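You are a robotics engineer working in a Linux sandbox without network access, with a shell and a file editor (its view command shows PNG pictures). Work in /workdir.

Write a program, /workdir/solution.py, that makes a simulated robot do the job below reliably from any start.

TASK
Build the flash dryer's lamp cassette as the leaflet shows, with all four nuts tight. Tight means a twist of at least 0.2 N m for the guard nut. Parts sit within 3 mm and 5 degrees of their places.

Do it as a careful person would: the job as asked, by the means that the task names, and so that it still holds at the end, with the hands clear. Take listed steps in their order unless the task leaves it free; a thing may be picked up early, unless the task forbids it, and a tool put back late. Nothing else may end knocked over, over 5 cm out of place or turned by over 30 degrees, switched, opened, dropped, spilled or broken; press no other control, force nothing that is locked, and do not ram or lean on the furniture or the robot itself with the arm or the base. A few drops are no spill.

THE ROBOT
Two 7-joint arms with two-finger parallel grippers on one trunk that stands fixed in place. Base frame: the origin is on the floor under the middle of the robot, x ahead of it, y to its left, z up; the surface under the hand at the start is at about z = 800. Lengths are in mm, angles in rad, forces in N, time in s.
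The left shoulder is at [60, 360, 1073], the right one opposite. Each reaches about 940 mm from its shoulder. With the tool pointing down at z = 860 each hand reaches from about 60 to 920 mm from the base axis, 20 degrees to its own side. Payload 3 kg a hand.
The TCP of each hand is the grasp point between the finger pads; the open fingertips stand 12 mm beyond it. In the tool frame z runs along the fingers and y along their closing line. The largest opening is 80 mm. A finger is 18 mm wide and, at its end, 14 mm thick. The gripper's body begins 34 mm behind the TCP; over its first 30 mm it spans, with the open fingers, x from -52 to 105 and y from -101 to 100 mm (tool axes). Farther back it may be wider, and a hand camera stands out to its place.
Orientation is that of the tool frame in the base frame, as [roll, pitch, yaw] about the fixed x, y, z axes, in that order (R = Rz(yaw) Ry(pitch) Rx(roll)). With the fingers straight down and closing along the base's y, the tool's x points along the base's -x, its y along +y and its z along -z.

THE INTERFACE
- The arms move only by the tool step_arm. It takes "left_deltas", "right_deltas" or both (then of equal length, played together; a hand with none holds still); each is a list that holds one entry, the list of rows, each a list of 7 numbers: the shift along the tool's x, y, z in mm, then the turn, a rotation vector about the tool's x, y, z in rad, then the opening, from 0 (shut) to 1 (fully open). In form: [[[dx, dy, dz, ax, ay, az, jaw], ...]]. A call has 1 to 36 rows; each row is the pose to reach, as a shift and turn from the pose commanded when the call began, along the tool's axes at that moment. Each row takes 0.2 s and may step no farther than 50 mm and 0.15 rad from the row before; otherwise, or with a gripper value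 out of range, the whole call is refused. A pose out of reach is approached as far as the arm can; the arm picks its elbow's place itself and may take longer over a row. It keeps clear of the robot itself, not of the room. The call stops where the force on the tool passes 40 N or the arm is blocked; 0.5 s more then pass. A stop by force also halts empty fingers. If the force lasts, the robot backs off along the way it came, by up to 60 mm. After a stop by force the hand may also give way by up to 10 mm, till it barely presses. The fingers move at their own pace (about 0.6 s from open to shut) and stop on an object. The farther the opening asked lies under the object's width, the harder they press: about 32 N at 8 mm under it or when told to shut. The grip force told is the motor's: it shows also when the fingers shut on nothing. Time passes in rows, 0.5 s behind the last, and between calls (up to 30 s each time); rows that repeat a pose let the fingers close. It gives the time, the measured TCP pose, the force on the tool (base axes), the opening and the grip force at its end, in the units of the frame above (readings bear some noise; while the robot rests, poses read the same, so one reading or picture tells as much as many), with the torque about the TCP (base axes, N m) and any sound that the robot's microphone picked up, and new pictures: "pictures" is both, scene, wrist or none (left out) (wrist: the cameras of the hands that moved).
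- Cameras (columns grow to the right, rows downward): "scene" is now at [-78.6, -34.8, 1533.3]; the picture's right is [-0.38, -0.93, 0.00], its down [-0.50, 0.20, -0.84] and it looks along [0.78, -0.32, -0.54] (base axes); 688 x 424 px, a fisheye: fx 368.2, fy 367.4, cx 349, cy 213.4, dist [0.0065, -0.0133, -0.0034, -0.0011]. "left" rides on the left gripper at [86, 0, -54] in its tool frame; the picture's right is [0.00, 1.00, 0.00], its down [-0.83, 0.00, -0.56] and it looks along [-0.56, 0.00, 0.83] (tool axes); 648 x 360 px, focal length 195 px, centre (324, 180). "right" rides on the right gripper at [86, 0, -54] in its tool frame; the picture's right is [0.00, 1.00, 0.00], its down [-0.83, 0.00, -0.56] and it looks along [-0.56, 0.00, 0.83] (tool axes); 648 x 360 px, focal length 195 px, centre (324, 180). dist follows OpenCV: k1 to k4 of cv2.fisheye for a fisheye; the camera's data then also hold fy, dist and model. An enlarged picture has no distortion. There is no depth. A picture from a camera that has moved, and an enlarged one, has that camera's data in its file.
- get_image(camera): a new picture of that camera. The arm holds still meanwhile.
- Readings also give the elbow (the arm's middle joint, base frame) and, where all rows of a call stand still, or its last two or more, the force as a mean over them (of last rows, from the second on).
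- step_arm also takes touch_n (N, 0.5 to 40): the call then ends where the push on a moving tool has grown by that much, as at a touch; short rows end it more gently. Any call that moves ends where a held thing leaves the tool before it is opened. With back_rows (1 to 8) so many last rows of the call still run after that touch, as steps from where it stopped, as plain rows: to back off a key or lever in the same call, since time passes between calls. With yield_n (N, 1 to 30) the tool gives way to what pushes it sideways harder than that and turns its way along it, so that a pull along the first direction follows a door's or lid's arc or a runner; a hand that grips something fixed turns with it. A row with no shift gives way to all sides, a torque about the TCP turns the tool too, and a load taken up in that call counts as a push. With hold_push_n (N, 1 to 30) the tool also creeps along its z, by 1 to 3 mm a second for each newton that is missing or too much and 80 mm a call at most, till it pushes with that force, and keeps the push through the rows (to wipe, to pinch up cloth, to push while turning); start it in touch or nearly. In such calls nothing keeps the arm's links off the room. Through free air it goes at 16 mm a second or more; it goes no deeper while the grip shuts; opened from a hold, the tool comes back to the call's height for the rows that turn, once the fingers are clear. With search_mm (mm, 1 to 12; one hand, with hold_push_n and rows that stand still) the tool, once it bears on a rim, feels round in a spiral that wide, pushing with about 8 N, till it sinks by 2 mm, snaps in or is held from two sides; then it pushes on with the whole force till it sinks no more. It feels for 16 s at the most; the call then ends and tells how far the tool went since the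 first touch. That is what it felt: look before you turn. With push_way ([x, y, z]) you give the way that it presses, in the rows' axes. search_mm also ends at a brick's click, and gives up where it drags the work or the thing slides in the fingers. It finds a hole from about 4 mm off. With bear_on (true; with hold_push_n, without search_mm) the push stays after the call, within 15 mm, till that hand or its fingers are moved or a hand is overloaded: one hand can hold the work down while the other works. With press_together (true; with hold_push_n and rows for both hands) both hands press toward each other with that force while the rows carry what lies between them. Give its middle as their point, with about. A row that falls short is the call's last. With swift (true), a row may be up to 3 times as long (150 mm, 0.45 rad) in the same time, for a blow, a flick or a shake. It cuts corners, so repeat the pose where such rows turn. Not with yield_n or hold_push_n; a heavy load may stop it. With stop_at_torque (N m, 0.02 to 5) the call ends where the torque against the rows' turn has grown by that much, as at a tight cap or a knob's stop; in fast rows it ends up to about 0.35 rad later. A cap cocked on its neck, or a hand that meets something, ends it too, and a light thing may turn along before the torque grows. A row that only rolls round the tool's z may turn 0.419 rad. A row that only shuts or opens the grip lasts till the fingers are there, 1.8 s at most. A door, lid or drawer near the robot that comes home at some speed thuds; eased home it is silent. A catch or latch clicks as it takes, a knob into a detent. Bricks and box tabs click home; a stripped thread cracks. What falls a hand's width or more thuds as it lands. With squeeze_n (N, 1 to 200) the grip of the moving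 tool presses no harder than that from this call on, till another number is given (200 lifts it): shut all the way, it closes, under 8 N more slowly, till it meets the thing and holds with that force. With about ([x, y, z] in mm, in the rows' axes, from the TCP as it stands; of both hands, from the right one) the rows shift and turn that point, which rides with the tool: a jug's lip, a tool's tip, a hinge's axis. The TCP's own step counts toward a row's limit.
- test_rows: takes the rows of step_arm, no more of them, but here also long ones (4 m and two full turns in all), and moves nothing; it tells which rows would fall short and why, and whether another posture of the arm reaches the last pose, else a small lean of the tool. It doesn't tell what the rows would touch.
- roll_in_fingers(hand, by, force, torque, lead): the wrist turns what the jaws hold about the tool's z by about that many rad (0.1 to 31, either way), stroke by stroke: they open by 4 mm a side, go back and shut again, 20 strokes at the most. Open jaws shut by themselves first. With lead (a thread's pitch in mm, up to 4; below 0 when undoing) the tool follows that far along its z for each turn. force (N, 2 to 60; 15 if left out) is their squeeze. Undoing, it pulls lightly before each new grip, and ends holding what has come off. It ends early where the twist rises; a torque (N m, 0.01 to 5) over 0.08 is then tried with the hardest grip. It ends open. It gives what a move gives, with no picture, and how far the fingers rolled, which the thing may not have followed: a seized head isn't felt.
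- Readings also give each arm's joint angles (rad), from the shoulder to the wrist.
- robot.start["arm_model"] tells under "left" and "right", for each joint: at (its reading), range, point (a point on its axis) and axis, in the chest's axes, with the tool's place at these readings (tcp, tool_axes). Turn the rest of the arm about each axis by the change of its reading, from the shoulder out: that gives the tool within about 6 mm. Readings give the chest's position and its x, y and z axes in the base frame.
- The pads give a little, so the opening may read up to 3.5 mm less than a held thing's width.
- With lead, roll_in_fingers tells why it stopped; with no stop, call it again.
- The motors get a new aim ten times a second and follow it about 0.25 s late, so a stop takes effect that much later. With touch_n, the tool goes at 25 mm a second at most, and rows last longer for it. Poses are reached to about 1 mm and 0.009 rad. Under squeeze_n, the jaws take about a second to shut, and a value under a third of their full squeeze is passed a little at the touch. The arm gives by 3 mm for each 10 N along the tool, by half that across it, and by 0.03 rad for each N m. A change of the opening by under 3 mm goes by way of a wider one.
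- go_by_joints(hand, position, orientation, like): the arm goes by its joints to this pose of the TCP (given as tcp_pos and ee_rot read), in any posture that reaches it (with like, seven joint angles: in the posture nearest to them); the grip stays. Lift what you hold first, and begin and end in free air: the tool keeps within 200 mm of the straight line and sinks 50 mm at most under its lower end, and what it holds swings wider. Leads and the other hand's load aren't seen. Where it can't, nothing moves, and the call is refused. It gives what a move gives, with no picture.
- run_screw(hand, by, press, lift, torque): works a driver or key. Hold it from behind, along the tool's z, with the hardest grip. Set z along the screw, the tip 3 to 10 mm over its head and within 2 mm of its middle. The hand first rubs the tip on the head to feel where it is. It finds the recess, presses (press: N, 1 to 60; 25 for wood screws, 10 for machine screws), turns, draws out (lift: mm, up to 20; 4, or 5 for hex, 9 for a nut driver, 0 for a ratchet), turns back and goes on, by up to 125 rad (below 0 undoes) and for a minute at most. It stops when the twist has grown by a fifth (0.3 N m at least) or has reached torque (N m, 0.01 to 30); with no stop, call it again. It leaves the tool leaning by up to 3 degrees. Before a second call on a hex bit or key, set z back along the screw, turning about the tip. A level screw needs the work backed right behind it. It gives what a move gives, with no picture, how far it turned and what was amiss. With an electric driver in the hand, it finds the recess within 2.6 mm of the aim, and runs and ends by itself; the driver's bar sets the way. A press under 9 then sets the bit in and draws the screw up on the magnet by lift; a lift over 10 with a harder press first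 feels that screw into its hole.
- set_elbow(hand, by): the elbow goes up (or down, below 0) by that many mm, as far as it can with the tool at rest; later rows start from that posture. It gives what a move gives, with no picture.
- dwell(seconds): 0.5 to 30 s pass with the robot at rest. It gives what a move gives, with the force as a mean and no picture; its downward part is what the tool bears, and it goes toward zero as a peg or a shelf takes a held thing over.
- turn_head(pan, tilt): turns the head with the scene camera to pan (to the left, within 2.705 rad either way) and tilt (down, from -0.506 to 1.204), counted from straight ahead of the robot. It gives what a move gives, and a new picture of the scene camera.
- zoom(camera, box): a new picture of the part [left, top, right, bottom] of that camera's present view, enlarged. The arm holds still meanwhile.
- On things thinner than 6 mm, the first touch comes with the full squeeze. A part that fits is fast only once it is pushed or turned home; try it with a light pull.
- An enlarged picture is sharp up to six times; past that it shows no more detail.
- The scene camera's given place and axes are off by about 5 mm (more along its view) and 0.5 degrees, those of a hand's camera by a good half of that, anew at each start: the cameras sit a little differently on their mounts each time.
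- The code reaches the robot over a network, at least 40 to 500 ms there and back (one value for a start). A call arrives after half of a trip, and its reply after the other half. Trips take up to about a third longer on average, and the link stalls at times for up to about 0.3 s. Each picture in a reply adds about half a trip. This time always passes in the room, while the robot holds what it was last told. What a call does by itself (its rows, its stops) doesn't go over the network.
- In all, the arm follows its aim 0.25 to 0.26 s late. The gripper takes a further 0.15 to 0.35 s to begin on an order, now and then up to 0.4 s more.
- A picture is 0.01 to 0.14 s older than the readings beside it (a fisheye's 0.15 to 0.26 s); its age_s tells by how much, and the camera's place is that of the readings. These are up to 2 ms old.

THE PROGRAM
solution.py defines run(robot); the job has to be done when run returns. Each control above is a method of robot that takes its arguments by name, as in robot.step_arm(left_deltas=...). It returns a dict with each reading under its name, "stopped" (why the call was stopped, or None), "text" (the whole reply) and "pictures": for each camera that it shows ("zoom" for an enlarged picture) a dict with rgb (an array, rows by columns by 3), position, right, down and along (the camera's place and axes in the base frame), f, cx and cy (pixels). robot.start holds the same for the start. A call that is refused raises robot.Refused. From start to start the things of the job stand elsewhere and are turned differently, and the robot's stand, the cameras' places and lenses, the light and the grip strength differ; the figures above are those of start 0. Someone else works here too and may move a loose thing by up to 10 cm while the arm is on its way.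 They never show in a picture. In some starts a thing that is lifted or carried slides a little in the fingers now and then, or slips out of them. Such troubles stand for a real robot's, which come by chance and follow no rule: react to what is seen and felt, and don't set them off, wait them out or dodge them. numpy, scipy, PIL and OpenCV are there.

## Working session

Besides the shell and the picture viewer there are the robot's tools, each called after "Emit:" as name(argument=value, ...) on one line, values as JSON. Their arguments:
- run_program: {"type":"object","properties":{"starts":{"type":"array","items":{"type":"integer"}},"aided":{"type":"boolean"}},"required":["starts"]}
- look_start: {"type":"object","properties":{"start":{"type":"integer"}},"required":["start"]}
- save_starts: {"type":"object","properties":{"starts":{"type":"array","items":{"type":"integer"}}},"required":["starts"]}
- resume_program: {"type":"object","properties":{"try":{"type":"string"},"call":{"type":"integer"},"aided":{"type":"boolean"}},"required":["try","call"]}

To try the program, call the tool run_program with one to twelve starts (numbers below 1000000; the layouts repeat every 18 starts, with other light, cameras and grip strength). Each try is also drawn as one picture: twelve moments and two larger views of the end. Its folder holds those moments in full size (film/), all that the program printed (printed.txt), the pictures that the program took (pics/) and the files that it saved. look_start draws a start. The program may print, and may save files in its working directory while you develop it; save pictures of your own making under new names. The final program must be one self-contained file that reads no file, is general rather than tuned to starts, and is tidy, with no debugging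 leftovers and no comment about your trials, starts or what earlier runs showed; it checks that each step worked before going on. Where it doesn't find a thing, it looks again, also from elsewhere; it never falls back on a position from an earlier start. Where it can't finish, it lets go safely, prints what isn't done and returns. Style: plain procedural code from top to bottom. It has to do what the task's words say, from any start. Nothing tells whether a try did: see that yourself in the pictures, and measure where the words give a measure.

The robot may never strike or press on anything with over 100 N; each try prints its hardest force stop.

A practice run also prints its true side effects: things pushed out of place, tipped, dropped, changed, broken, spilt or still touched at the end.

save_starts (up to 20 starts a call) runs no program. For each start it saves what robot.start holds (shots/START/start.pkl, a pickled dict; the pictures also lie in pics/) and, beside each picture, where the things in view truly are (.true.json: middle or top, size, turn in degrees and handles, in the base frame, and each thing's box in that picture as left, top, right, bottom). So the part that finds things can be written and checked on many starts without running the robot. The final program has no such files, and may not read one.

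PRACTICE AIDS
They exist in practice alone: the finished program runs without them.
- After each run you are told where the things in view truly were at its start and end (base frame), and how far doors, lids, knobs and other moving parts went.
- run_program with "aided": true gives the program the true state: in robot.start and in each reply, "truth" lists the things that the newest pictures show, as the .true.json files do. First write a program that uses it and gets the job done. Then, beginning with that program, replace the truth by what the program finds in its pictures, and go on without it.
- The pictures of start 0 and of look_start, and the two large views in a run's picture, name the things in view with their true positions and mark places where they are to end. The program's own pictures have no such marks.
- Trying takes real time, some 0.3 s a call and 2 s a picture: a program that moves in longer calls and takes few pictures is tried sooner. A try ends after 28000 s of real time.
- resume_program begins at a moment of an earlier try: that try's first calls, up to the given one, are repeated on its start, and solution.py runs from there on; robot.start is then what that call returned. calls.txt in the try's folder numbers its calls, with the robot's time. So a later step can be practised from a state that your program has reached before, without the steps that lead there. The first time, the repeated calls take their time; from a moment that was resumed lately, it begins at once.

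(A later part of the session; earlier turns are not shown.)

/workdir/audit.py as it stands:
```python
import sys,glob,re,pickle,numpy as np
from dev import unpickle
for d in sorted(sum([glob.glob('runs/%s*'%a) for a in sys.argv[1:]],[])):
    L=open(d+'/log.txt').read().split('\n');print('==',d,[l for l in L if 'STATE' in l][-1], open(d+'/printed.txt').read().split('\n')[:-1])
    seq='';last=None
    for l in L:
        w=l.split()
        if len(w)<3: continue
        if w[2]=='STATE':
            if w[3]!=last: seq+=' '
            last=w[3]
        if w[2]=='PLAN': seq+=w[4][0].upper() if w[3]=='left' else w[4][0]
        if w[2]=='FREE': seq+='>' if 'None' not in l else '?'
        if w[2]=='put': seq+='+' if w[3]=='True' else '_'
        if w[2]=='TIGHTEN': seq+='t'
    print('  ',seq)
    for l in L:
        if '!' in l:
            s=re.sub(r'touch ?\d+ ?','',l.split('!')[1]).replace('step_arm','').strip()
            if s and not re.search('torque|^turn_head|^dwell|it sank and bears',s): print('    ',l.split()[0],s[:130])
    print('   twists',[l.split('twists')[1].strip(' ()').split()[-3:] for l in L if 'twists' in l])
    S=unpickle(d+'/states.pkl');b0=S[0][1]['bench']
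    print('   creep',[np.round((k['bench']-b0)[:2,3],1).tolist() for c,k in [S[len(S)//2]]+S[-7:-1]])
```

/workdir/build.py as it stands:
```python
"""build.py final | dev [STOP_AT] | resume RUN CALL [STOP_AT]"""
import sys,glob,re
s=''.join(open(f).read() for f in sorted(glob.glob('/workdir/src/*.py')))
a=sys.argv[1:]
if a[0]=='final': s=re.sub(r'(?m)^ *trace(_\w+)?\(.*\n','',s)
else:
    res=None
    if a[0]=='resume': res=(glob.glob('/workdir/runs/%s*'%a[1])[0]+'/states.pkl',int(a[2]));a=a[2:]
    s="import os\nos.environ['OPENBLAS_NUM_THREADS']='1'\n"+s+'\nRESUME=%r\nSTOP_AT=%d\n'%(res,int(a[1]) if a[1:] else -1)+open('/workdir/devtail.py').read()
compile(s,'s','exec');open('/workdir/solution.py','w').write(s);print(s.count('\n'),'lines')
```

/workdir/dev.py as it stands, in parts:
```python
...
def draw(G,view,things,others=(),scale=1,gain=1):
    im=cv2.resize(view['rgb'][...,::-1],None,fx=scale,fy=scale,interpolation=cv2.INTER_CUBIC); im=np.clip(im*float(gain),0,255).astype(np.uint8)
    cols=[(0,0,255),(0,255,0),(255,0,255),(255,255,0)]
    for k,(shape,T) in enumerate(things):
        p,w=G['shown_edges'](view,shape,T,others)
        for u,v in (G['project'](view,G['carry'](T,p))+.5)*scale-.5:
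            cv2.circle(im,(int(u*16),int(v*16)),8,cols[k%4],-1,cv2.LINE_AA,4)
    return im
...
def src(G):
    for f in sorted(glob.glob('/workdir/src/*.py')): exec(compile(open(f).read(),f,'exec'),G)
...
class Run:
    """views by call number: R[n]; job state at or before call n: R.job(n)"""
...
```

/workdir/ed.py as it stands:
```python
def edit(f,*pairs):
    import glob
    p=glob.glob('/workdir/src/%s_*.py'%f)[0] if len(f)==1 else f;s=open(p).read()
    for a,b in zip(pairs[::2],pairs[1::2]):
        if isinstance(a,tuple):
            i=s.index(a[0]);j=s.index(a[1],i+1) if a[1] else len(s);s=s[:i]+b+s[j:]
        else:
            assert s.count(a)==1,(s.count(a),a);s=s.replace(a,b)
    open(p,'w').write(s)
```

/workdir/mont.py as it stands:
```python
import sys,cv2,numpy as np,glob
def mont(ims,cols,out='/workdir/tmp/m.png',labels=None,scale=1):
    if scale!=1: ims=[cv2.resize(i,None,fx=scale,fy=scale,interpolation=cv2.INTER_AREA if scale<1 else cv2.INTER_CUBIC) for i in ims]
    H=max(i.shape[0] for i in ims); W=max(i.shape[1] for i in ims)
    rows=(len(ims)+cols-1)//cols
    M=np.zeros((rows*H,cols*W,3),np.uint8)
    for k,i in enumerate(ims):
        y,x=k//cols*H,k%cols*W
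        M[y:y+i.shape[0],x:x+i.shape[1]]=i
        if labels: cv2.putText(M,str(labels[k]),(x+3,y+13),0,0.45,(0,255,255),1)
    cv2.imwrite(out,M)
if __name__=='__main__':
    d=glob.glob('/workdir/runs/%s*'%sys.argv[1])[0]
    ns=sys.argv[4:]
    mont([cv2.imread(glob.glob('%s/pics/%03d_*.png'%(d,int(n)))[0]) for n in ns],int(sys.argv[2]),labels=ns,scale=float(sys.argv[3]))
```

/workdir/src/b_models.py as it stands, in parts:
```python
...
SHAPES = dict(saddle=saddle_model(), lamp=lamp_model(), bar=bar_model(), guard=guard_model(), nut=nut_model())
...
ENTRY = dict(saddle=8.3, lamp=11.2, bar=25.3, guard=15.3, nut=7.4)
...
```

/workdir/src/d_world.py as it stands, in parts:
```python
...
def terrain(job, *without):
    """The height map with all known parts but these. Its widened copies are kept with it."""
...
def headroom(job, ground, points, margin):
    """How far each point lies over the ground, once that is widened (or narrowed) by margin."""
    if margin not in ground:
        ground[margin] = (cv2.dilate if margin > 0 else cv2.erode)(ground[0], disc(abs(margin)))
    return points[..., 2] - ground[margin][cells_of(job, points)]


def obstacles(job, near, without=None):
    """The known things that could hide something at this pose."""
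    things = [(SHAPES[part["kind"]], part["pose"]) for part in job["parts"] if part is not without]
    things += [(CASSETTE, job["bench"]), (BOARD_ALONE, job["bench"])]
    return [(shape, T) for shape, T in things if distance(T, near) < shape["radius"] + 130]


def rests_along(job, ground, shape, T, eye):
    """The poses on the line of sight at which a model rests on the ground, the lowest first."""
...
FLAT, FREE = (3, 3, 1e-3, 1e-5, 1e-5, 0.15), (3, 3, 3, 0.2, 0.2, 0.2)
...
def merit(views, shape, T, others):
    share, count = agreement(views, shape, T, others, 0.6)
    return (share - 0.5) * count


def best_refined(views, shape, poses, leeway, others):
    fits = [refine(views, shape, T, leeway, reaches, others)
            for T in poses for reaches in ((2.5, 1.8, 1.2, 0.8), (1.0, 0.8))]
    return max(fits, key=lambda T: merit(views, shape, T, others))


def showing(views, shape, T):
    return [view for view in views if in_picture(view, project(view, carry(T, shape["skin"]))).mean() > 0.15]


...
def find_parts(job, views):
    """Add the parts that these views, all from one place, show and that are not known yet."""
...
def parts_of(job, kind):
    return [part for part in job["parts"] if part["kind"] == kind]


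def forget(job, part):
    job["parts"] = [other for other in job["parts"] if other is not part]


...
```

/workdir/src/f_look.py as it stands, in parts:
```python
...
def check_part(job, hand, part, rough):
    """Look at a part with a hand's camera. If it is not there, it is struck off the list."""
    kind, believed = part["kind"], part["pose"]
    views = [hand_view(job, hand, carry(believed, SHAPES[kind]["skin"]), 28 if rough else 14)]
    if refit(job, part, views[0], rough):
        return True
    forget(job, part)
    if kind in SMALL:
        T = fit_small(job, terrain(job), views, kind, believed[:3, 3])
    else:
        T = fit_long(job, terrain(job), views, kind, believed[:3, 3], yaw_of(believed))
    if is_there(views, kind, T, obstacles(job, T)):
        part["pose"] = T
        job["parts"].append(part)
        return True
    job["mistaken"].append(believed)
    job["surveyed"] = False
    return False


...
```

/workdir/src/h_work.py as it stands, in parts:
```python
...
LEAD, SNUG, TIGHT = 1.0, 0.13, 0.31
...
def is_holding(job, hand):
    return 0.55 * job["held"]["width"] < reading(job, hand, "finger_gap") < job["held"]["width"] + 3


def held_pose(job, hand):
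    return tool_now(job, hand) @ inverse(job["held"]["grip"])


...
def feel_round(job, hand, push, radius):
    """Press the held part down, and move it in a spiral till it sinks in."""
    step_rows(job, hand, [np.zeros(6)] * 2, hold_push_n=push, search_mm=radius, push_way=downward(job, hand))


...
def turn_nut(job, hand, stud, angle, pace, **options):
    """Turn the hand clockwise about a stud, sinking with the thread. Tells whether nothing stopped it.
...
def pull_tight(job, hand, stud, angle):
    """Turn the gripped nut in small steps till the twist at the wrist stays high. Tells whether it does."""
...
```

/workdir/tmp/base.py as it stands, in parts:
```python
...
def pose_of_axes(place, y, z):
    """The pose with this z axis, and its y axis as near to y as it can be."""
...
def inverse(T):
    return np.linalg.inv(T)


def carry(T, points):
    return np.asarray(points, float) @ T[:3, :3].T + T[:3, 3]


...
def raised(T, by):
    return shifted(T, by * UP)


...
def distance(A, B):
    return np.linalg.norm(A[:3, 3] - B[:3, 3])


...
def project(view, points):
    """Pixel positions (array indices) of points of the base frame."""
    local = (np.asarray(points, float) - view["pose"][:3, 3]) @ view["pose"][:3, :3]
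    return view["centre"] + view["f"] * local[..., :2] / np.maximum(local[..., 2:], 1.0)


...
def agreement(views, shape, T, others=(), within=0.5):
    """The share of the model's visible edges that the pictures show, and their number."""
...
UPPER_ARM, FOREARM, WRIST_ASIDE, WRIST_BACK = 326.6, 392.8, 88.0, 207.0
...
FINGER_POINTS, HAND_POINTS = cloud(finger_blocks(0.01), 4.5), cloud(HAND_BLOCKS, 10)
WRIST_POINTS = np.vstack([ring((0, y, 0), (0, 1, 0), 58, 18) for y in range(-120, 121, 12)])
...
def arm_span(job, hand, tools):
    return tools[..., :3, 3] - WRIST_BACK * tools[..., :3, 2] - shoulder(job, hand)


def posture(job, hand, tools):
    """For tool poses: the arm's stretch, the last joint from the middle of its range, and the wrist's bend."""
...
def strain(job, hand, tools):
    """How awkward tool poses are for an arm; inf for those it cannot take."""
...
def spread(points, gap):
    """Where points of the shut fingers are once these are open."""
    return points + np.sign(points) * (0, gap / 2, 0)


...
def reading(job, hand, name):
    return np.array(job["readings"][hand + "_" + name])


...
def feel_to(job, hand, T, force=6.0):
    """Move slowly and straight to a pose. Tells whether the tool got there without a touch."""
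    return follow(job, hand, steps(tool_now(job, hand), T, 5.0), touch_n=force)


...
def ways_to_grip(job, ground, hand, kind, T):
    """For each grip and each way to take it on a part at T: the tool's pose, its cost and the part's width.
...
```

```bash
cd /workdir && python3 - <<'EOF'
from ed import edit
edit('d','return (share - 0.45) * edges > 18','return (share - 0.58) * min(edges, 150) > 10')
edit('h',('def pull_tight','def tighten'),'''def pull_tight(job, hand, stud, angle):
    """Turn the gripped nut in small steps till the twist at the wrist stays high. Tells whether it got high enough.

    A weak grip slides over the knurl, and the twist then falls again.
    """
    twists, most = [0, 0], 0
    for _ in range(int(angle / 0.07)):
        turn_nut(job, hand, stud, 0.07, 0.04)
        twists.append(reading(job, hand, "wrist_torque")[2])
        most = max(most, np.mean(twists[-2:]))
        if np.mean(twists[-3:]) > WELL_TIGHT or (most > TIGHT and twists[-1] < TIGHT):
            break
    trace('  twists', twists[2:])
    return most > TIGHT


''','LEAD, SNUG, TIGHT = 1.0, 0.13, 0.31','LEAD, SNUG, TIGHT, WELL_TIGHT = 1.0, 0.13, 0.26, 0.31',
('def slide_home','def insert'),'''def slide_home(job, hand, place):
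    """Lower the held part into its seat, feeling for the way in. Tells whether it got to the bottom."""
    part = job["held"]
    for _ in range(3):
        feel_to(job, hand, raised(place, -4) @ part["grip"])
        trace('  short', (held_pose(job, hand) - place)[:3, 3], reading(job, hand, 'contact_force'))
        if height_over(job, hand, place) < 3.8 or not is_holding(job, hand):
            break
        feel_round(job, hand, 8, 3)
        x, y, z = (held_pose(job, hand) - place)[:3, 3]
        trace('  short', (x, y, z), reading(job, hand, 'contact_force'))
        if z > ENTRY[part["kind"]] - 2 or np.hypot(x, y) > 4:
            return False
    return height_over(job, hand, place) < 3.8 and is_holding(job, hand)


''','''def downward(job, hand):''','''def height_over(job, hand, place):
    return held_pose(job, hand)[2, 3] - place[2, 3]


def downward(job, hand):''','if held_pose(job, hand)[2, 3] - place[2, 3] > 8:','if height_over(job, hand, place) > 8:')
EOF
cat > t45.py <<'EOF'
import os;os.environ['OPENBLAS_NUM_THREADS']='1'
from dev import *
import dev
src(globals())
import sys,time
cv2.setNumThreads(1)
LOG=[]
def trace(*a): LOG.append(a)
for d in sorted(glob.glob('runs/02[2578]_*'))[int(sys.argv[1])%2::2]:
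    R=Run(globals(),d[5:]); n=R.S[1][0];ref=R.S[1][1]['parts']
    job=R.job(n);job['parts']=[];LOG.clear()
    t=time.time();find_parts(job,[R[k] for k in range(n-6,n+1)]);out=[]
    for p in ref:
        if not [q for q in job['parts'] if q['kind']==p['kind'] and distance(q['pose'],p['pose'])<4 and abs(q['pose'][2,2]-p['pose'][2,2])<.3]: out.append(('GONE',p['kind'],p['pose']))
    for q in job['parts']:
        if not [p for p in ref if q['kind']==p['kind'] and distance(q['pose'],p['pose'])<4 and abs(q['pose'][2,2]-p['pose'][2,2])<.3]: out.append(('NEW',q['kind'],q['pose']))
    dev.trace(d[5:],len(job['parts']),'%.0fs'%(time.time()-t),[a[3] for a in LOG if a[:2]==('   candidate','saddle')][5:],*out)
EOF
python3 t45.py 0 > tmp/a0.txt & python3 t45.py 1 > tmp/a1.txt; wait; cat tmp/a0.txt tmp/a1.txt
```

```text
022_start0 19 13s (0.42 0.42 0.38) (GONE nut <854.4 -130.9 818.4 y79.9 t21.4>) (NEW nut <865.2 -132.6 810.3 y79.3 t21.0>)
022_start20 19 13s (0.39 0.38 0.37)
022_start25 19 13s (0.48 0.46 0.38) (GONE saddle <869.1 236.5 818.0 y48.5 t32.2>) (NEW saddle <869.0 231.6 812.3 y-79.5 t90.4>)
025_start21 19 12s (0.44 0.41 0.40)
025_start26 19 13s (0.43 0.41 0.41)
025_start28 19 12s (0.45 0.43 0.36)
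025_start31 19 13s (0.45 0.39 0.26)
027_start33 19 11s (0.42 0.39 0.39)
027_start36 19 13s (0.43 0.43 0.39)
027_start48 19 15s (0.46 0.40 0.35)
028_start12 19 14s (0.46 0.42 0.35)
028_start33 19 10s (0.42 0.39 0.39)
022_start19 19 14s (0.41 0.39 0.37 0.33)
022_start23 19 14s (0.46 0.44 0.39)
022_start34 19 13s (0.43 0.41 0.40)
025_start24 19 14s (0.46 0.45 0.44)
025_start27 19 12s (0.47 0.45 0.44)
025_start29 19 12s (0.40 0.38 0.38)
027_start32 19 12s (0.46 0.45 0.38)
027_start35 19 14s (0.43 0.40 0.40)
027_start40 19 12s (0.42 0.41 0.37)
027_start55 19 12s (0.42 0.40 0.37)
028_start2 19 13s (0.39 0.38 0.36)
028_start4 19 12s (0.43 0.41 0.38)
```

```bash
cd /workdir && python3 - <<'EOF'
from dev import *
src(globals())
R=Run(globals(),'027_start33');job=R.job(39)
p=[p for p in job['parts'] if p['pose'][2,3]>850][0];forget(job,p);shape=SHAPES['saddle']
ims=[]
for n in range(33,40):
    v=R[n]
    if not showing([v],shape,p['pose']): continue
    o=obstacles(job,p['pose'])
    for T in rests_along(job,terrain(job),shape,p['pose'],v['pose'][:3,3]):
        T=best_refined([v],shape,[T],FLAT,o);trace(n,T,merit([v],shape,T,o),agreement([v],shape,T,o,.6))
        u=project(v,T[:3,3]).astype(int)*4;ims.append(cv2.copyMakeBorder(draw(globals(),v,[(shape,T)],o,scale=4),150,150,150,150,0)[u[1]:u[1]+300,u[0]:u[0]+300])
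mont(ims,4,scale=1)
EOF
```

```text
37 <812.0 60.7 823.8 y23.0 t0.9> 18.68 (0.67 107)
37 <771.6 57.7 855.3 y23.7 t0.9> 15.71 (0.63 121)
39 <811.7 60.7 823.8 y22.8 t0.9> 30.13 (0.74 126)
39 <770.9 57.7 855.3 y24.1 t0.9> 32.25 (0.73 142)
```

View /workdir/tmp/m.png

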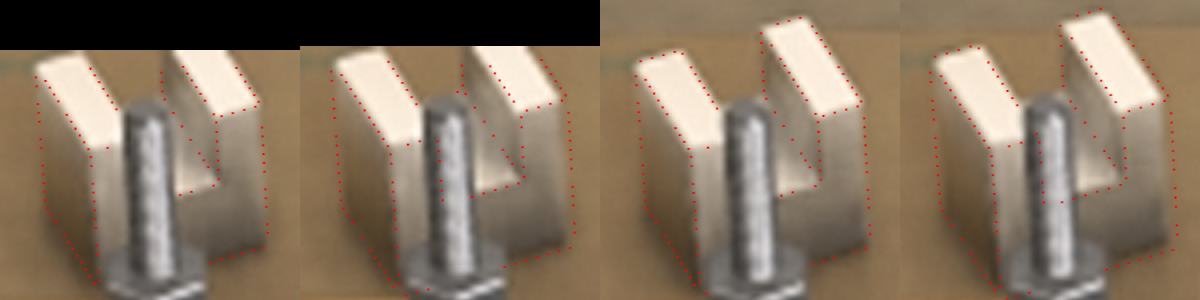

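```bash
cd /workdir && python3 - <<'EOF'
from ed import edit
edit('d','''def best_refined(views, shape, poses, leeway, others):
''','''def best_refined(views, shape, poses, leeway, others):
    """The best fit near any of the poses; of two that are about as good, the lower one."""
''','key=lambda T: merit(views, shape, T, others))\n\n\ndef showing','key=lambda T: merit(views, shape, T, others) - T[2, 3] / 5)\n\n\ndef showing')
edit('f','''    job["mistaken"].append(believed)
''','''    trace('    ! MISTAKEN', kind, believed)
    job["mistaken"].append(believed)
''')
edit('audit.py',"        if w[2]=='TIGHTEN'","        if 'MISTAKEN' in l: seq+='!'\n        if w[2]=='TIGHTEN'")
EOF
python3 build.py dev
```

```text
2059 lines
```

Emit:
run_program(starts=[51,53,58,66,38,41,43])

```text
start 51: the program ran to its end; ended at 1292 s after 707 calls; force stops 0; side effects: none; picture: runs/029_start51/film.png
truly, at the start (base frame, mm): lamp saddle middle [812.0, 61.0, 824.0], turned -157.0 degrees; lamp saddle middle [583.0, 348.0, 824.0], turned -168.0 degrees; lamp saddle middle [682.0, 134.0, 824.0], turned -80.0 degrees; lamp saddle middle [601.0, 301.0, 824.0], turned 0.0 degrees; lamp saddle middle [623.0, 137.0, 824.0], turned -98.0 degrees; lamp saddle middle [657.0, 382.0, 812.0], turned -13.0 degrees; lamp saddle middle [522.0, -33.0, 824.0], turned -135.0 degrees; lamp saddle middle [708.0, 398.0, 812.0], turned 62.0 degrees; quartz lamp middle [716.0, 230.0, 829.0], turned -90.0 degrees; quartz lamp middle [754.0, 230.0, 829.0], turned -90.0 degrees; quartz lamp middle [792.0, 230.0, 829.0], turned -90.0 degrees; quartz lamp middle [895.0, 257.0, 806.0], turned 95.0 degrees; keeper bar middle [547.0, 230.0, 825.0], turned -90.0 degrees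; keeper bar middle [547.0, -290.0, 825.0], turned -90.0 degrees; lamp guard middle [745.0, -290.0, 822.0], turned -90.0 degrees; guard nut middle [500.0, -132.0, 808.0], turned 12.0 degrees
truly, at the end (base frame, mm): lamp saddle middle [619.0, -118.0, 832.0], turned -90.0 degrees; lamp saddle middle [657.0, -118.0, 832.0], turned -90.0 degrees; lamp saddle middle [733.0, -118.0, 832.0], turned -90.0 degrees; lamp saddle middle [732.0, 58.0, 832.0], turned 90.0 degrees; lamp saddle middle [695.0, -118.0, 832.0], turned -90.0 degrees; lamp saddle middle [618.0, 58.0, 832.0], turned 90.0 degrees; lamp saddle middle [695.0, 58.0, 832.0], turned -90.0 degrees; lamp saddle middle [657.0, 58.0, 832.0], turned 90.0 degrees; quartz lamp middle [733.0, -31.0, 838.0], turned -90.0 degrees; quartz lamp middle [695.0, -31.0, 838.0], turned -90.0 degrees; quartz lamp middle [657.0, -30.0, 838.0], turned -90.0 degrees; quartz lamp middle [619.0, -30.0, 838.0], turned 90.0 degrees; keeper bar middle [676.0, 58.0, 849.0], turned 0.0 degrees; keeper bar middle [676.0, -119.0, 849.0], turned 0.0 degrees; lamp guard middle [676.0, -31.0, 864.0], turned -90.0 degrees; guard nut middle [763.0, 58.0, 870.0], turned -37.0 degrees
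4 of 4 nuts are tight

start 53: the program ran to its end; ended at 1251 s after 762 calls; force stops 0; side effects: none; picture: runs/029_start53/film.png
truly, at the start (base frame, mm): lamp saddle middle [667.0, 308.0, 812.0], turned 97.0 degrees; lamp saddle middle [567.0, 304.0, 812.0], turned -148.0 degrees; lamp saddle middle [681.0, 148.0, 824.0], turned -177.0 degrees; lamp saddle middle [835.0, 244.0, 824.0], turned 92.0 degrees; lamp saddle middle [630.0, 284.0, 810.0], turned -83.0 degrees; lamp saddle middle [596.0, 99.0, 824.0], turned -67.0 degrees; lamp saddle middle [503.0, 41.0, 819.0], turned -133.0 degrees; lamp saddle middle [617.0, 201.0, 824.0], turned -111.0 degrees; quartz lamp middle [716.0, 130.0, 829.0], turned -90.0 degrees; quartz lamp middle [754.0, 130.0, 829.0], turned -90.0 degrees; quartz lamp middle [792.0, 130.0, 829.0], turned -90.0 degrees; quartz lamp middle [836.0, 103.0, 818.0], turned 101.0 degrees; keeper bar middle [547.0, 130.0, 825.0], turned -90.0 degrees; keeper bar middle [547.0, -390.0, 825.0], turned -90.0 degrees; lamp guard middle [758.0, -496.0, 822.0], turned -20.0 degrees; guard nut middle [821.0, -285.0, 820.0], turned 172.0 degrees
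truly, at the end (base frame, mm): lamp saddle middle [618.0, -43.0, 832.0], turned 90.0 degrees; lamp saddle middle [656.0, -43.0, 832.0], turned -90.0 degrees; lamp saddle middle [693.0, -219.0, 832.0], turned 90.0 degrees; lamp saddle middle [655.0, -219.0, 832.0], turned 90.0 degrees; lamp saddle middle [618.0, -219.0, 832.0], turned -90.0 degrees; lamp saddle middle [731.0, -43.0, 832.0], turned -90.0 degrees; lamp saddle middle [731.0, -219.0, 832.0], turned 90.0 degrees; lamp saddle middle [694.0, -43.0, 832.0], turned 90.0 degrees; quartz lamp middle [731.0, -132.0, 838.0], turned -90.0 degrees; quartz lamp middle [656.0, -132.0, 838.0], turned -90.0 degrees; quartz lamp middle [694.0, -132.0, 838.0], turned -90.0 degrees; quartz lamp middle [618.0, -130.0, 838.0], turned 90.0 degrees; keeper bar middle [675.0, -43.0, 849.0], turned 180.0 degrees; keeper bar middle [674.0, -219.0, 849.0], turned -180.0 degrees; lamp guard middle [674.0, -131.0, 864.0], turned 90.0 degrees; guard nut middle [763.0, -43.0, 870.0], turned -166.0 degrees
a saddle slipped out of the fingers
4 of 4 nuts are tight

start 58: the program ran to its end; ended at 1607 s after 846 calls; force stops 0; side effects: none; picture: runs/029_start58/film.png
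truly, at the start (base frame, mm): lamp saddle middle [602.0, -35.0, 824.0], turned -177.0 degrees; lamp saddle middle [905.0, 91.0, 812.0], turned -59.0 degrees; lamp saddle middle [871.0, 171.0, 812.0], turned 150.0 degrees; lamp saddle middle [627.0, 103.0, 824.0], turned 40.0 degrees; lamp saddle middle [502.0, 191.0, 818.0], turned 123.0 degrees; lamp saddle middle [536.0, -179.0, 824.0], turned 179.0 degrees; lamp saddle middle [705.0, 78.0, 824.0], turned -123.0 degrees; lamp saddle middle [670.0, 34.0, 824.0], turned -155.0 degrees; quartz lamp middle [652.0, 236.0, 807.0], turned 3.0 degrees; quartz lamp middle [754.0, 80.0, 829.0], turned -90.0 degrees; quartz lamp middle [792.0, 80.0, 829.0], turned -90.0 degrees; quartz lamp middle [867.0, -98.0, 806.0], turned 91.0 degrees; keeper bar middle [547.0, 80.0, 825.0], turned -90.0 degrees; keeper bar middle [547.0, -440.0, 825.0], turned -90.0 degrees; lamp guard middle [745.0, -440.0, 822.0], turned -90.0 degrees; guard nut middle [583.0, -438.0, 820.0], turned -1.0 degrees
truly, at the end (base frame, mm): lamp saddle middle [617.0, -92.0, 832.0], turned 90.0 degrees; lamp saddle middle [618.0, -268.0, 832.0], turned -90.0 degrees; lamp saddle middle [656.0, -268.0, 832.0], turned 90.0 degrees; lamp saddle middle [655.0, -92.0, 832.0], turned -90.0 degrees; lamp saddle middle [694.0, -268.0, 832.0], turned 90.0 degrees; lamp saddle middle [731.0, -92.0, 832.0], turned 90.0 degrees; lamp saddle middle [731.0, -268.0, 832.0], turned 90.0 degrees; lamp saddle middle [694.0, -92.0, 832.0], turned 90.0 degrees; quartz lamp middle [656.0, -180.0, 838.0], turned -90.0 degrees; quartz lamp middle [731.0, -179.0, 838.0], turned -90.0 degrees; quartz lamp middle [693.0, -180.0, 838.0], turned -90.0 degrees; quartz lamp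 middle [618.0, -181.0, 838.0], turned 90.0 degrees; keeper bar middle [674.0, -92.0, 849.0], turned 180.0 degrees; keeper bar middle [675.0, -268.0, 849.0], turned -180.0 degrees; lamp guard middle [675.0, -181.0, 864.0], turned -90.0 degrees; guard nut middle [763.0, -92.0, 870.0], turned 59.0 degrees
4 of 4 nuts are tight

start 66: the program ran to its end; ended at 1693 s after 897 calls; force stops 0; side effects: none; picture: runs/029_start66/film.png
truly, at the start (base frame, mm): lamp saddle middle [537.0, 201.0, 812.0], turned 96.0 degrees; lamp saddle middle [903.0, 175.0, 824.0], turned 36.0 degrees; lamp saddle middle [879.0, -16.0, 824.0], turned -93.0 degrees; lamp saddle middle [711.0, 213.0, 824.0], turned -145.0 degrees; lamp saddle middle [837.0, 381.0, 810.0], turned 105.0 degrees; lamp saddle middle [541.0, 301.0, 810.0], turned -161.0 degrees; lamp saddle middle [577.0, 40.0, 824.0], turned -9.0 degrees; lamp saddle middle [638.0, 358.0, 824.0], turned -168.0 degrees; quartz lamp middle [766.0, 230.0, 829.0], turned -90.0 degrees; quartz lamp middle [804.0, 230.0, 829.0], turned -90.0 degrees; quartz lamp middle [842.0, 230.0, 829.0], turned -90.0 degrees; quartz lamp middle [957.0, 309.0, 807.0], turned -60.0 degrees; keeper bar middle [597.0, 230.0, 825.0], turned -90.0 degrees; keeper bar middle [597.0, -290.0, 825.0], turned -90.0 degrees; lamp guard middle [818.0, -321.0, 822.0], turned -88.0 degrees; guard nut middle [621.0, -457.0, 808.0], turned -110.0 degrees
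truly, at the end (base frame, mm): lamp saddle middle [705.0, -119.0, 832.0], turned -90.0 degrees; lamp saddle middle [668.0, 57.0, 832.0], turned 90.0 degrees; lamp saddle middle [781.0, -119.0, 832.0], turned -90.0 degrees; lamp saddle middle [744.0, 57.0, 832.0], turned -90.0 degrees; lamp saddle middle [743.0, -119.0, 832.0], turned 90.0 degrees; lamp saddle middle [667.0, -119.0, 832.0], turned -90.0 degrees; lamp saddle middle [706.0, 57.0, 832.0], turned 90.0 degrees; lamp saddle middle [782.0, 57.0, 832.0], turned -90.0 degrees; quartz lamp middle [782.0, -32.0, 838.0], turned -90.0 degrees; quartz lamp middle [743.0, -32.0, 838.0], turned -90.0 degrees; quartz lamp middle [705.0, -32.0, 838.0], turned -90.0 degrees; quartz lamp middle [667.0, -32.0, 838.0], turned -90.0 degrees; keeper bar middle [725.0, 57.0, 849.0], turned 0.0 degrees; keeper bar middle [725.0, -120.0, 849.0], turned 180.0 degrees; lamp guard middle [725.0, -31.0, 864.0], turned -90.0 degrees; guard nut middle [812.0, -119.0, 870.0], turned -180.0 degrees
a saddle slipped out of the fingers
a lamp slipped out of the fingers
a guard slipped out of the fingers
4 of 4 nuts are tight

start 38: the program ran to its end; ended at 825 s after 438 calls; force stops 0; side effects: none; picture: runs/029_start38/film.png
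truly, at the start (base frame, mm): lamp saddle middle [689.0, 246.0, 824.0], turned -67.0 degrees; lamp saddle middle [637.0, 223.0, 824.0], turned -45.0 degrees; lamp saddle middle [855.0, 50.0, 824.0], turned 5.0 degrees; lamp saddle middle [616.0, 329.0, 812.0], turned -112.0 degrees; lamp saddle middle [678.0, 161.0, 824.0], turned 115.0 degrees; lamp saddle middle [876.0, 9.0, 824.0], turned 129.0 degrees; lamp saddle middle [585.0, 21.0, 824.0], turned -15.0 degrees; lamp saddle middle [583.0, -21.0, 824.0], turned -167.0 degrees; quartz lamp middle [766.0, 180.0, 829.0], turned -90.0 degrees; quartz lamp middle [810.0, 304.0, 818.0], turned -177.0 degrees; quartz lamp middle [842.0, 180.0, 829.0], turned -90.0 degrees; quartz lamp middle [880.0, 180.0, 829.0], turned -90.0 degrees; keeper bar middle [597.0, 180.0, 825.0], turned -90.0 degrees; keeper bar middle [597.0, -340.0, 825.0], turned -90.0 degrees; lamp guard middle [860.0, -416.0, 822.0], turned -95.0 degrees; guard nut middle [585.0, -128.0, 820.0], turned 20.0 degrees
truly, at the end (base frame, mm): lamp saddle middle [782.0, 8.0, 832.0], turned -90.0 degrees; lamp saddle middle [668.0, 8.0, 832.0], turned 90.0 degrees; lamp saddle middle [707.0, -168.0, 832.0], turned 90.0 degrees; lamp saddle middle [745.0, -168.0, 832.0], turned -90.0 degrees; lamp saddle middle [744.0, 8.0, 832.0], turned 90.0 degrees; lamp saddle middle [669.0, -169.0, 832.0], turned 90.0 degrees; lamp saddle middle [783.0, -168.0, 832.0], turned -90.0 degrees; lamp saddle middle [706.0, 8.0, 832.0], turned -90.0 degrees; quartz lamp middle [706.0, -81.0, 838.0], turned -90.0 degrees; quartz lamp middle [669.0, -80.0, 838.0], turned 90.0 degrees; quartz lamp middle [783.0, -81.0, 838.0], turned -90.0 degrees; quartz lamp middle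 [744.0, -81.0, 838.0], turned -90.0 degrees; keeper bar middle [725.0, 8.0, 849.0], turned 0.0 degrees; keeper bar middle [725.0, -168.0, 849.0], turned -180.0 degrees; lamp guard middle [860.0, -416.0, 822.0], turned -95.0 degrees; guard nut middle [585.0, -128.0, 820.0], turned 20.0 degrees
stopped: a guard lies where it cannot be gripped
not done: 1 guard(s) not in place
not done: 4 nut(s) not in place
0 of 4 nuts are tight

start 41: the program ran to its end; ended at 1651 s after 837 calls; force stops 0; side effects: none; picture: runs/029_start41/film.png
truly, at the start (base frame, mm): lamp saddle middle [722.0, 283.0, 812.0], turned 39.0 degrees; lamp saddle middle [662.0, 248.0, 824.0], turned -11.0 degrees; lamp saddle middle [881.0, -83.0, 810.0], turned 160.0 degrees; lamp saddle middle [483.0, 241.0, 812.0], turned 115.0 degrees; lamp saddle middle [597.0, 53.0, 824.0], turned -174.0 degrees; lamp saddle middle [500.0, -3.0, 818.0], turned 122.0 degrees; lamp saddle middle [584.0, 286.0, 810.0], turned 121.0 degrees; lamp saddle middle [815.0, -144.0, 824.0], turned 13.0 degrees; quartz lamp middle [716.0, 130.0, 829.0], turned -90.0 degrees; quartz lamp middle [754.0, 130.0, 829.0], turned -90.0 degrees; quartz lamp middle [792.0, 130.0, 829.0], turned -90.0 degrees; quartz lamp middle [627.0, 235.0, 818.0], turned -87.0 degrees; keeper bar middle [547.0, 130.0, 825.0], turned -90.0 degrees; keeper bar middle [547.0, -390.0, 825.0], turned -90.0 degrees; lamp guard middle [745.0, -390.0, 822.0], turned -90.0 degrees; guard nut middle [872.0, -235.0, 812.0], turned 85.0 degrees
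truly, at the end (base frame, mm): lamp saddle middle [618.0, -42.0, 832.0], turned 90.0 degrees; lamp saddle middle [732.0, -218.0, 832.0], turned -90.0 degrees; lamp saddle middle [618.0, -218.0, 832.0], turned 90.0 degrees; lamp saddle middle [694.0, -218.0, 832.0], turned -90.0 degrees; lamp saddle middle [732.0, -42.0, 832.0], turned 90.0 degrees; lamp saddle middle [656.0, -42.0, 832.0], turned 90.0 degrees; lamp saddle middle [656.0, -218.0, 832.0], turned 90.0 degrees; lamp saddle middle [694.0, -42.0, 832.0], turned -90.0 degrees; quartz lamp middle [732.0, -131.0, 838.0], turned -90.0 degrees; quartz lamp middle [694.0, -131.0, 838.0], turned -90.0 degrees; quartz lamp middle [656.0, -131.0, 838.0], turned -90.0 degrees; quartz lamp middle [618.0, -130.0, 838.0], turned -90.0 degrees; keeper bar middle [674.0, -43.0, 849.0], turned 180.0 degrees; keeper bar middle [675.0, -218.0, 849.0], turned -180.0 degrees; lamp guard middle [674.0, -130.0, 864.0], turned -90.0 degrees; guard nut middle [587.0, -42.0, 870.0], turned -164.0 degrees
4 of 4 nuts are tight

start 43: the program ran to its end; ended at 1401 s after 776 calls; force stops 0; side effects: none; picture: runs/029_start43/film.png
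truly, at the start (base frame, mm): lamp saddle middle [661.0, 125.0, 824.0], turned 7.0 degrees; lamp saddle middle [498.0, 176.0, 812.0], turned -91.0 degrees; lamp saddle middle [664.0, 355.0, 824.0], turned -156.0 degrees; lamp saddle middle [886.0, -57.0, 812.0], turned 90.0 degrees; lamp saddle middle [759.0, 117.0, 824.0], turned 89.0 degrees; lamp saddle middle [870.0, 237.0, 818.0], turned 49.0 degrees; lamp saddle middle [872.0, -3.0, 812.0], turned 36.0 degrees; lamp saddle middle [572.0, 388.0, 812.0], turned 178.0 degrees; quartz lamp middle [716.0, 230.0, 829.0], turned -90.0 degrees; quartz lamp middle [811.0, -8.0, 818.0], turned 95.0 degrees; quartz lamp middle [792.0, 230.0, 829.0], turned -90.0 degrees; quartz lamp middle [830.0, 230.0, 829.0], turned -90.0 degrees; keeper bar middle [547.0, 230.0, 825.0], turned -90.0 degrees; keeper bar middle [547.0, -290.0, 825.0], turned -90.0 degrees; lamp guard middle [761.0, -319.0, 822.0], turned -17.0 degrees; guard nut middle [496.0, -265.0, 808.0], turned 27.0 degrees
truly, at the end (base frame, mm): lamp saddle middle [733.0, 58.0, 832.0], turned 90.0 degrees; lamp saddle middle [657.0, 58.0, 832.0], turned -90.0 degrees; lamp saddle middle [695.0, 58.0, 832.0], turned -90.0 degrees; lamp saddle middle [619.0, -118.0, 832.0], turned 90.0 degrees; lamp saddle middle [619.0, 58.0, 832.0], turned -90.0 degrees; lamp saddle middle [657.0, -118.0, 832.0], turned 90.0 degrees; lamp saddle middle [694.0, -118.0, 832.0], turned -90.0 degrees; lamp saddle middle [732.0, -118.0, 832.0], turned 90.0 degrees; quartz lamp middle [732.0, -31.0, 838.0], turned -90.0 degrees; quartz lamp middle [619.0, -31.0, 838.0], turned 90.0 degrees; quartz lamp middle [695.0, -31.0, 838.0], turned -90.0 degrees; quartz lamp middle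 [657.0, -31.0, 838.0], turned -90.0 degrees; keeper bar middle [676.0, 58.0, 849.0], turned 0.0 degrees; keeper bar middle [675.0, -118.0, 849.0], turned 0.0 degrees; lamp guard middle [676.0, -30.0, 864.0], turned 90.0 degrees; guard nut middle [764.0, 58.0, 870.0], turned 158.0 degrees
4 of 4 nuts are tight
```

```bash
cd /workdir; python3 audit.py 029 | cut -c1-200 | grep -v creep; ./lg 029_start38 395 438 "there. saddle\|there. nut\|there. bar\|there. lamp\|rests\|refit\|travel" | cut -c1-200; grep "leaflet\|calibrated" runs/029_start38/log.txt; grep -A12 "PLAN.*guard" runs/022_start20/log.txt | grep "PLAN\|replan"; grep "leaflet\|calibrated" runs/022_start20/log.txt | cut -c1-130
```

```text
== runs/029_start38 435 805 STATE 5 open; real 1158 cpu 122 mem 411 ['stopped: a guard lies where it cannot be gripped', 'not done: 1 guard(s) not in place', 'not done: 4 nut(s) not in place', '0 of 4
    S+ S+ S+ S+ s+ S_s+ S+ L__S_s+ L+ L+ L+ L+ B+ b+ g?????
   twists []
== runs/029_start41 837 1648 STATE 0 open; real 2350 cpu 132 mem 422 ['4 of 4 nuts are tight']
    s!s+ s+ s+ S+ S_s+ s+ S_S_s+ s_s_s_s_s+ L+ L+ L+ L+ b+ b+ g+ n+ n+ n+ n_n_n+ tttt
     43 MISTAKEN saddle <597.0 52.6 823.5 y6.3 t0.0>
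   twists [['0.18', '0.39', '0.44'], ['0.26', '0.36', '0.21'], ['0.20', '0.33', '0.41'], ['0.26', '0.34', '0.39']]
== runs/029_start43 776 1399 STATE 0 open; real 2112 cpu 91 mem 415 ['4 of 4 nuts are tight']
    S+ S+ S+ S_S+ S+ s_s+ S!S+ s_s_s+ L+ L+ L+ l+ B+ B+ g+ N+ n+ n+ n+ tttt
     198 MISTAKEN saddle <866.8 231.4 814.1 y-80.2 t97.1>
     524 the right tool went since the first touch: [-0.4, 0.3, -0.3]
   twists [['0.24', '0.45', '0.52'], ['0.31', '0.26', '0.49'], ['0.22', '0.42', '0.47'], ['0.40', '0.52', '0.49']]
== runs/029_start51 707 1290 STATE 0 open; real 1867 cpu 69 mem 395 ['4 of 4 nuts are tight']
    S+ S+ S+ S+ s+ s!s++ S+ S+ L+ L+ L+ L+ B+ B+ g+ N+ n+ n+ n+ tttt
     146 MISTAKEN saddle <623.0 137.0 824.3 y83.4 t3.1>
   twists [['0.16', '0.31', '0.48'], ['0.30', '0.43', '0.51'], ['0.24', '0.42', '0.15'], ['0.44', '0.48', '0.53']]
== runs/029_start53 762 1249 STATE 0 open; real 1895 cpu 88 mem 389 ['a saddle slipped out of the fingers', '4 of 4 nuts are tight']
    s+ s+ S+ S+ s+ s_s+ S_S_s+ S_s+ L+ L+ L+ L+ b+ b+ g+ n+ n+ n+ n+ tttt
     188 stopped in row 7 (left hand): the held thing left the tool; the commanded pose is now the measured one
   twists [['0.24', '0.33', '0.54'], ['0.24', '0.35', '0.38'], ['0.26', '0.30', '0.41'], ['0.30', '0.29', '0.44']]
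== runs/029_start58 846 1604 STATE 0 open; real 2157 cpu 116 mem 457 ['4 of 4 nuts are tight']
    s+ s+ s+ s+ s!s+ s+ S_s+ S__s+ l+ l+ L+ >>>>L_L+ b+ b+ g+ n+ n+ n+ n_n+ tttt
     123 MISTAKEN saddle <705.3 77.5 824.4 y56.8 t0.0>
   twists [['0.32', '0.41', '0.52'], ['0.21', '0.39', '0.41'], ['0.22', '0.32', '0.42'], ['0.26', '0.38', '0.52']]
== runs/029_start66 897 1690 STATE 0 open; real 2477 cpu 124 mem 456 ['a saddle slipped out of the fingers', 'a lamp slipped out of the fingers', 'a guard slipped out of the fingers', '4 of 4 nuts are
    S+S+ S+ S+ S+_S+ S+ S_s+ S_S+ S_S+ L+ L+L+ L+ L_L+ B+ b+ g+g++ N+ n+ n+ n+ tttt
     48 stopped in row 14 (left hand): the held thing left the tool; the commanded pose is now the measured one
     324 stopped in row 10 (left hand): the held thing left the tool; the commanded pose is now the measured one
     473 stopped in row 12 (right hand): the held thing left the tool; the commanded pose is now the measured one
     622 the right tool went since the first touch: [0.6, -1.0, -0.5]
   twists [['0.30', '0.31', '0.24'], ['0.31', '0.30', '0.25'], ['0.29', '0.41', '0.36'], ['0.21', '0.32', '0.18']]
395 705   grip <-0.3 0.0 7.6 y-179.9 t179.8> -> <-0.3 0.1 7.7 y-179.9 t179.7> (0.88 0.82 0.72)
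395 705   bench (0.01 0.18 0.00) 0.19 (0.62 501)
397 708     ! step_arm touch 4 
397 708   short (0.19 -0.50 19.52) (0.80 0.00 -1.60)
398 712     ! step_arm the right tool went since the first touch: [-0.9, 0.2, -7.4] sank
398 712   short (-0.90 0.24 0.44) (-0.50 0.50 1.10)
399 713     ! step_arm touch 1 
399 713   short (0.43 0.51 0.64) (0.70 -0.10 1.50)
402 716 STATE 5 open; real 1023 cpu 67 mem 411
411 723    there? guard <857.3 -415.6 821.6 y175.3 t0.0> 0.78 1402 0.69
411 723 STATE 5 open; real 1040 cpu 68 mem 411
411 723 PLAN right guard <857.3 -415.7 821.6 y175.3 t0.0> <857.3 -415.7 827.6 y-94.7 t180.0> 26.00 True 1.26
413 731    there? guard <860.1 -416.3 821.7 y175.4 t0.0> 0.82 536 0.95
415 734    there? guard <860.0 -416.2 821.7 y175.4 t0.0> 0.76 422 0.92
415 734  replan None
415 734 STATE 5 open; real 1048 cpu 69 mem 411
417 740    there? guard <860.3 -416.4 821.7 y175.4 t0.0> 0.78 601 0.87
419 743    there? guard <860.4 -416.5 821.7 y175.3 t0.0> 0.78 526 0.82
419 743 FREE guard <860.4 -416.5 821.7 y175.3 t0.0> None
419 743 STATE 5 open; real 1067 cpu 79 mem 411
421 756    there? guard <860.4 -416.3 821.7 y175.3 t0.0> 0.78 595 0.87
423 759    there? guard <860.2 -416.3 821.7 y175.3 t0.0> 0.77 528 0.79
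423 759 FREE guard <860.2 -416.3 821.7 y175.3 t0.0> None
423 759 STATE 5 open; real 1091 cpu 90 mem 411
425 771    there? guard <860.1 -416.2 821.7 y175.3 t0.0> 0.79 600 0.87
427 774    there? guard <860.2 -416.3 821.7 y175.3 t0.0> 0.78 533 0.80
427 774 FREE guard <860.2 -416.3 821.7 y175.3 t0.0> None
427 774 STATE 5 open; real 1112 cpu 100 mem 411
429 786    there? guard <860.2 -416.1 821.7 y175.3 t0.0> 0.77 595 0.87
431 790    there? guard <860.1 -416.4 821.7 y175.3 t0.0> 0.78 525 0.81
431 790 FREE guard <860.1 -416.4 821.7 y175.3 t0.0> None
431 790 STATE 5 open; real 1135 cpu 111 mem 411
433 802    there? guard <860.1 -416.1 821.7 y175.4 t0.0> 0.80 601 0.87
435 805    there? guard <860.0 -416.3 821.7 y175.3 t0.0> 0.83 525 0.80
435 805 FREE guard <860.0 -416.3 821.7 y175.3 t0.0> None
435 805 STATE 5 open; real 1158 cpu 122 mem 411
8 11 leaflet (0.94 217) <270.4 76.4 -16.7 y-15.7 t28.0>
16 34 calibrated right (-1.52 1.22 1.24) (-1.33 4.40 2.56 3.22 0.69 2.73) <725.0 -80.4 819.9 y-0.2 t0.0> 0.73
27 72 calibrated left (1.27 -0.72 -3.00) (7.84 3.56 -2.16 1.63 -0.26 2.13) <725.2 -80.4 819.6 y-0.1 t0.0> 0.70
32 88 leaflet (0.99 221) <268.5 75.9 -16.9 y-16.2 t29.3>
413 731 PLAN right guard <858.2 -415.6 821.7 y175.5 t0.0> <858.2 -415.6 827.7 y-94.5 t180.0> 26.00 True 1.32
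417 742  replan (<859.8 -416.2 827.7 y-94.4 t180.0> <0.0 0.0 6.0 y90.0 t180.0> 26.00 True 0.98)
8 11 leaflet (0.73 218) <275.2 75.6 -16.7 y-15.0 t26.0>
16 34 calibrated right (-2.81 2.21 0.51) (-3.13 2.57 1.59 0.15 0.96 2.70) <725.1 -80.3 819.5 y0.1 t0.0> ((0.83 847) (0.73 997) (0.
27 71 calibrated left (0.51 -1.34 -6.31) (-3.11 0.46 -2.38 0.39 -1.49 1.82) <725.1 -80.4 819.7 y0.1 t0.0> ((0.79 855) (0.74 1010) 
32 86 leaflet (0.99 218) <268.9 76.0 -16.9 y-16.2 t29.4>
```

```bash
cd /workdir && cat > t46.py <<'EOF'
from dev import *
src(globals())
R=Run(globals(),'029_start38');job=R.job(419)
p=parts_of(job,'guard')[0];g=terrain(job,p);hand='right'
tools,costs,widths=ways_to_grip(job,g,hand,'guard',p['pose'])
print(np.isfinite(strain(job,hand,tools)).sum(),np.isfinite(costs).sum())
st=strain(job,hand,tools).ravel();T=tools.reshape(-1,4,4)
for k in np.argsort(st)[:60:6]:
    t=T[k];outward = pose_of_axes(t[:3, 3], np.cross(t[:3, 2], arm_span(job, hand, t)), t[:3, 2])
    W=carry(outward, WRIST_POINTS - (WRIST_ASIDE, 0, WRIST_BACK));H=carry(t,HAND_POINTS)
    trace(t,st[k],posture(job,hand,t),headroom(job,g,H,5).min(),HAND_POINTS[headroom(job,g,H,5).argmin()],headroom(job,g,W,5).min(),headroom(job,g,carry(t,spread(FINGER_POINTS,26)),2).min(),carry(inverse(job['leaflet']),H[headroom(job,g,H,5).argmin()]))
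im=cv2.applyColorMap(np.clip((terrain(job)[0]-790)*3,0,255).astype('uint8'),cv2.COLORMAP_TURBO)[::-1,::-1][200:780,400:].copy()
mont([cv2.resize(im,(521,360)),R.im(413)],2,scale=1)
EOF
python3 t46.py
```

```text
0 0
<857.9 -447.6 827.3 y-94.7 t145.0> inf (730.21 0.98 -0.03) 1.74 (108.00 -15.00 -44.00) 114.14 0.66 (27.98 -571.42 15.73)
<859.1 -432.5 827.4 y-94.7 t150.0> inf (724.64 0.94 0.00) 11.85 (108.00 -15.00 -44.00) 112.04 0.86 (20.69 -558.35 23.18)
<859.0 -434.0 830.0 y-94.7 t150.0> inf (724.64 0.94 -0.00) 14.44 (108.00 -15.00 -44.00) 114.64 3.46 (19.68 -559.81 25.60)
<859.1 -432.3 827.5 y-94.7 t155.0> inf (721.96 0.92 0.02) 22.06 (108.00 -15.00 -44.00) 122.95 1.15 (15.82 -559.10 32.16)
<859.0 -433.6 830.2 y-94.7 t155.0> inf (721.92 0.92 0.01) 24.78 (108.00 -15.00 -44.00) 125.66 3.87 (14.71 -560.34 34.66)
<860.3 -417.2 827.6 y-94.7 t160.0> inf (718.44 0.88 0.08) 32.30 (108.00 -15.00 -44.00) 130.42 1.54 (8.15 -544.29 39.56)
<862.7 -388.3 830.4 y-94.7 t160.0> inf (716.56 0.85 0.13) 34.62 (74.40 0.00 -44.00) 132.20 4.37 (-22.31 -488.01 38.71)
<859.0 -433.2 830.4 y-94.7 t160.0> inf (719.64 0.90 0.03) 35.12 (108.00 -15.00 -44.00) 134.55 4.36 (9.58 -559.98 43.64)
<861.6 -402.1 827.6 y-94.7 t165.0> inf (716.29 0.84 0.14) 42.49 (108.00 -15.00 -44.00) 142.75 2.03 (0.34 -528.61 46.82)
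<857.9 -446.9 827.6 y-94.7 t165.0> inf (719.18 0.89 0.06) 42.49 (108.00 -15.00 -44.00) 147.05 2.03 (8.25 -572.67 51.38)
```

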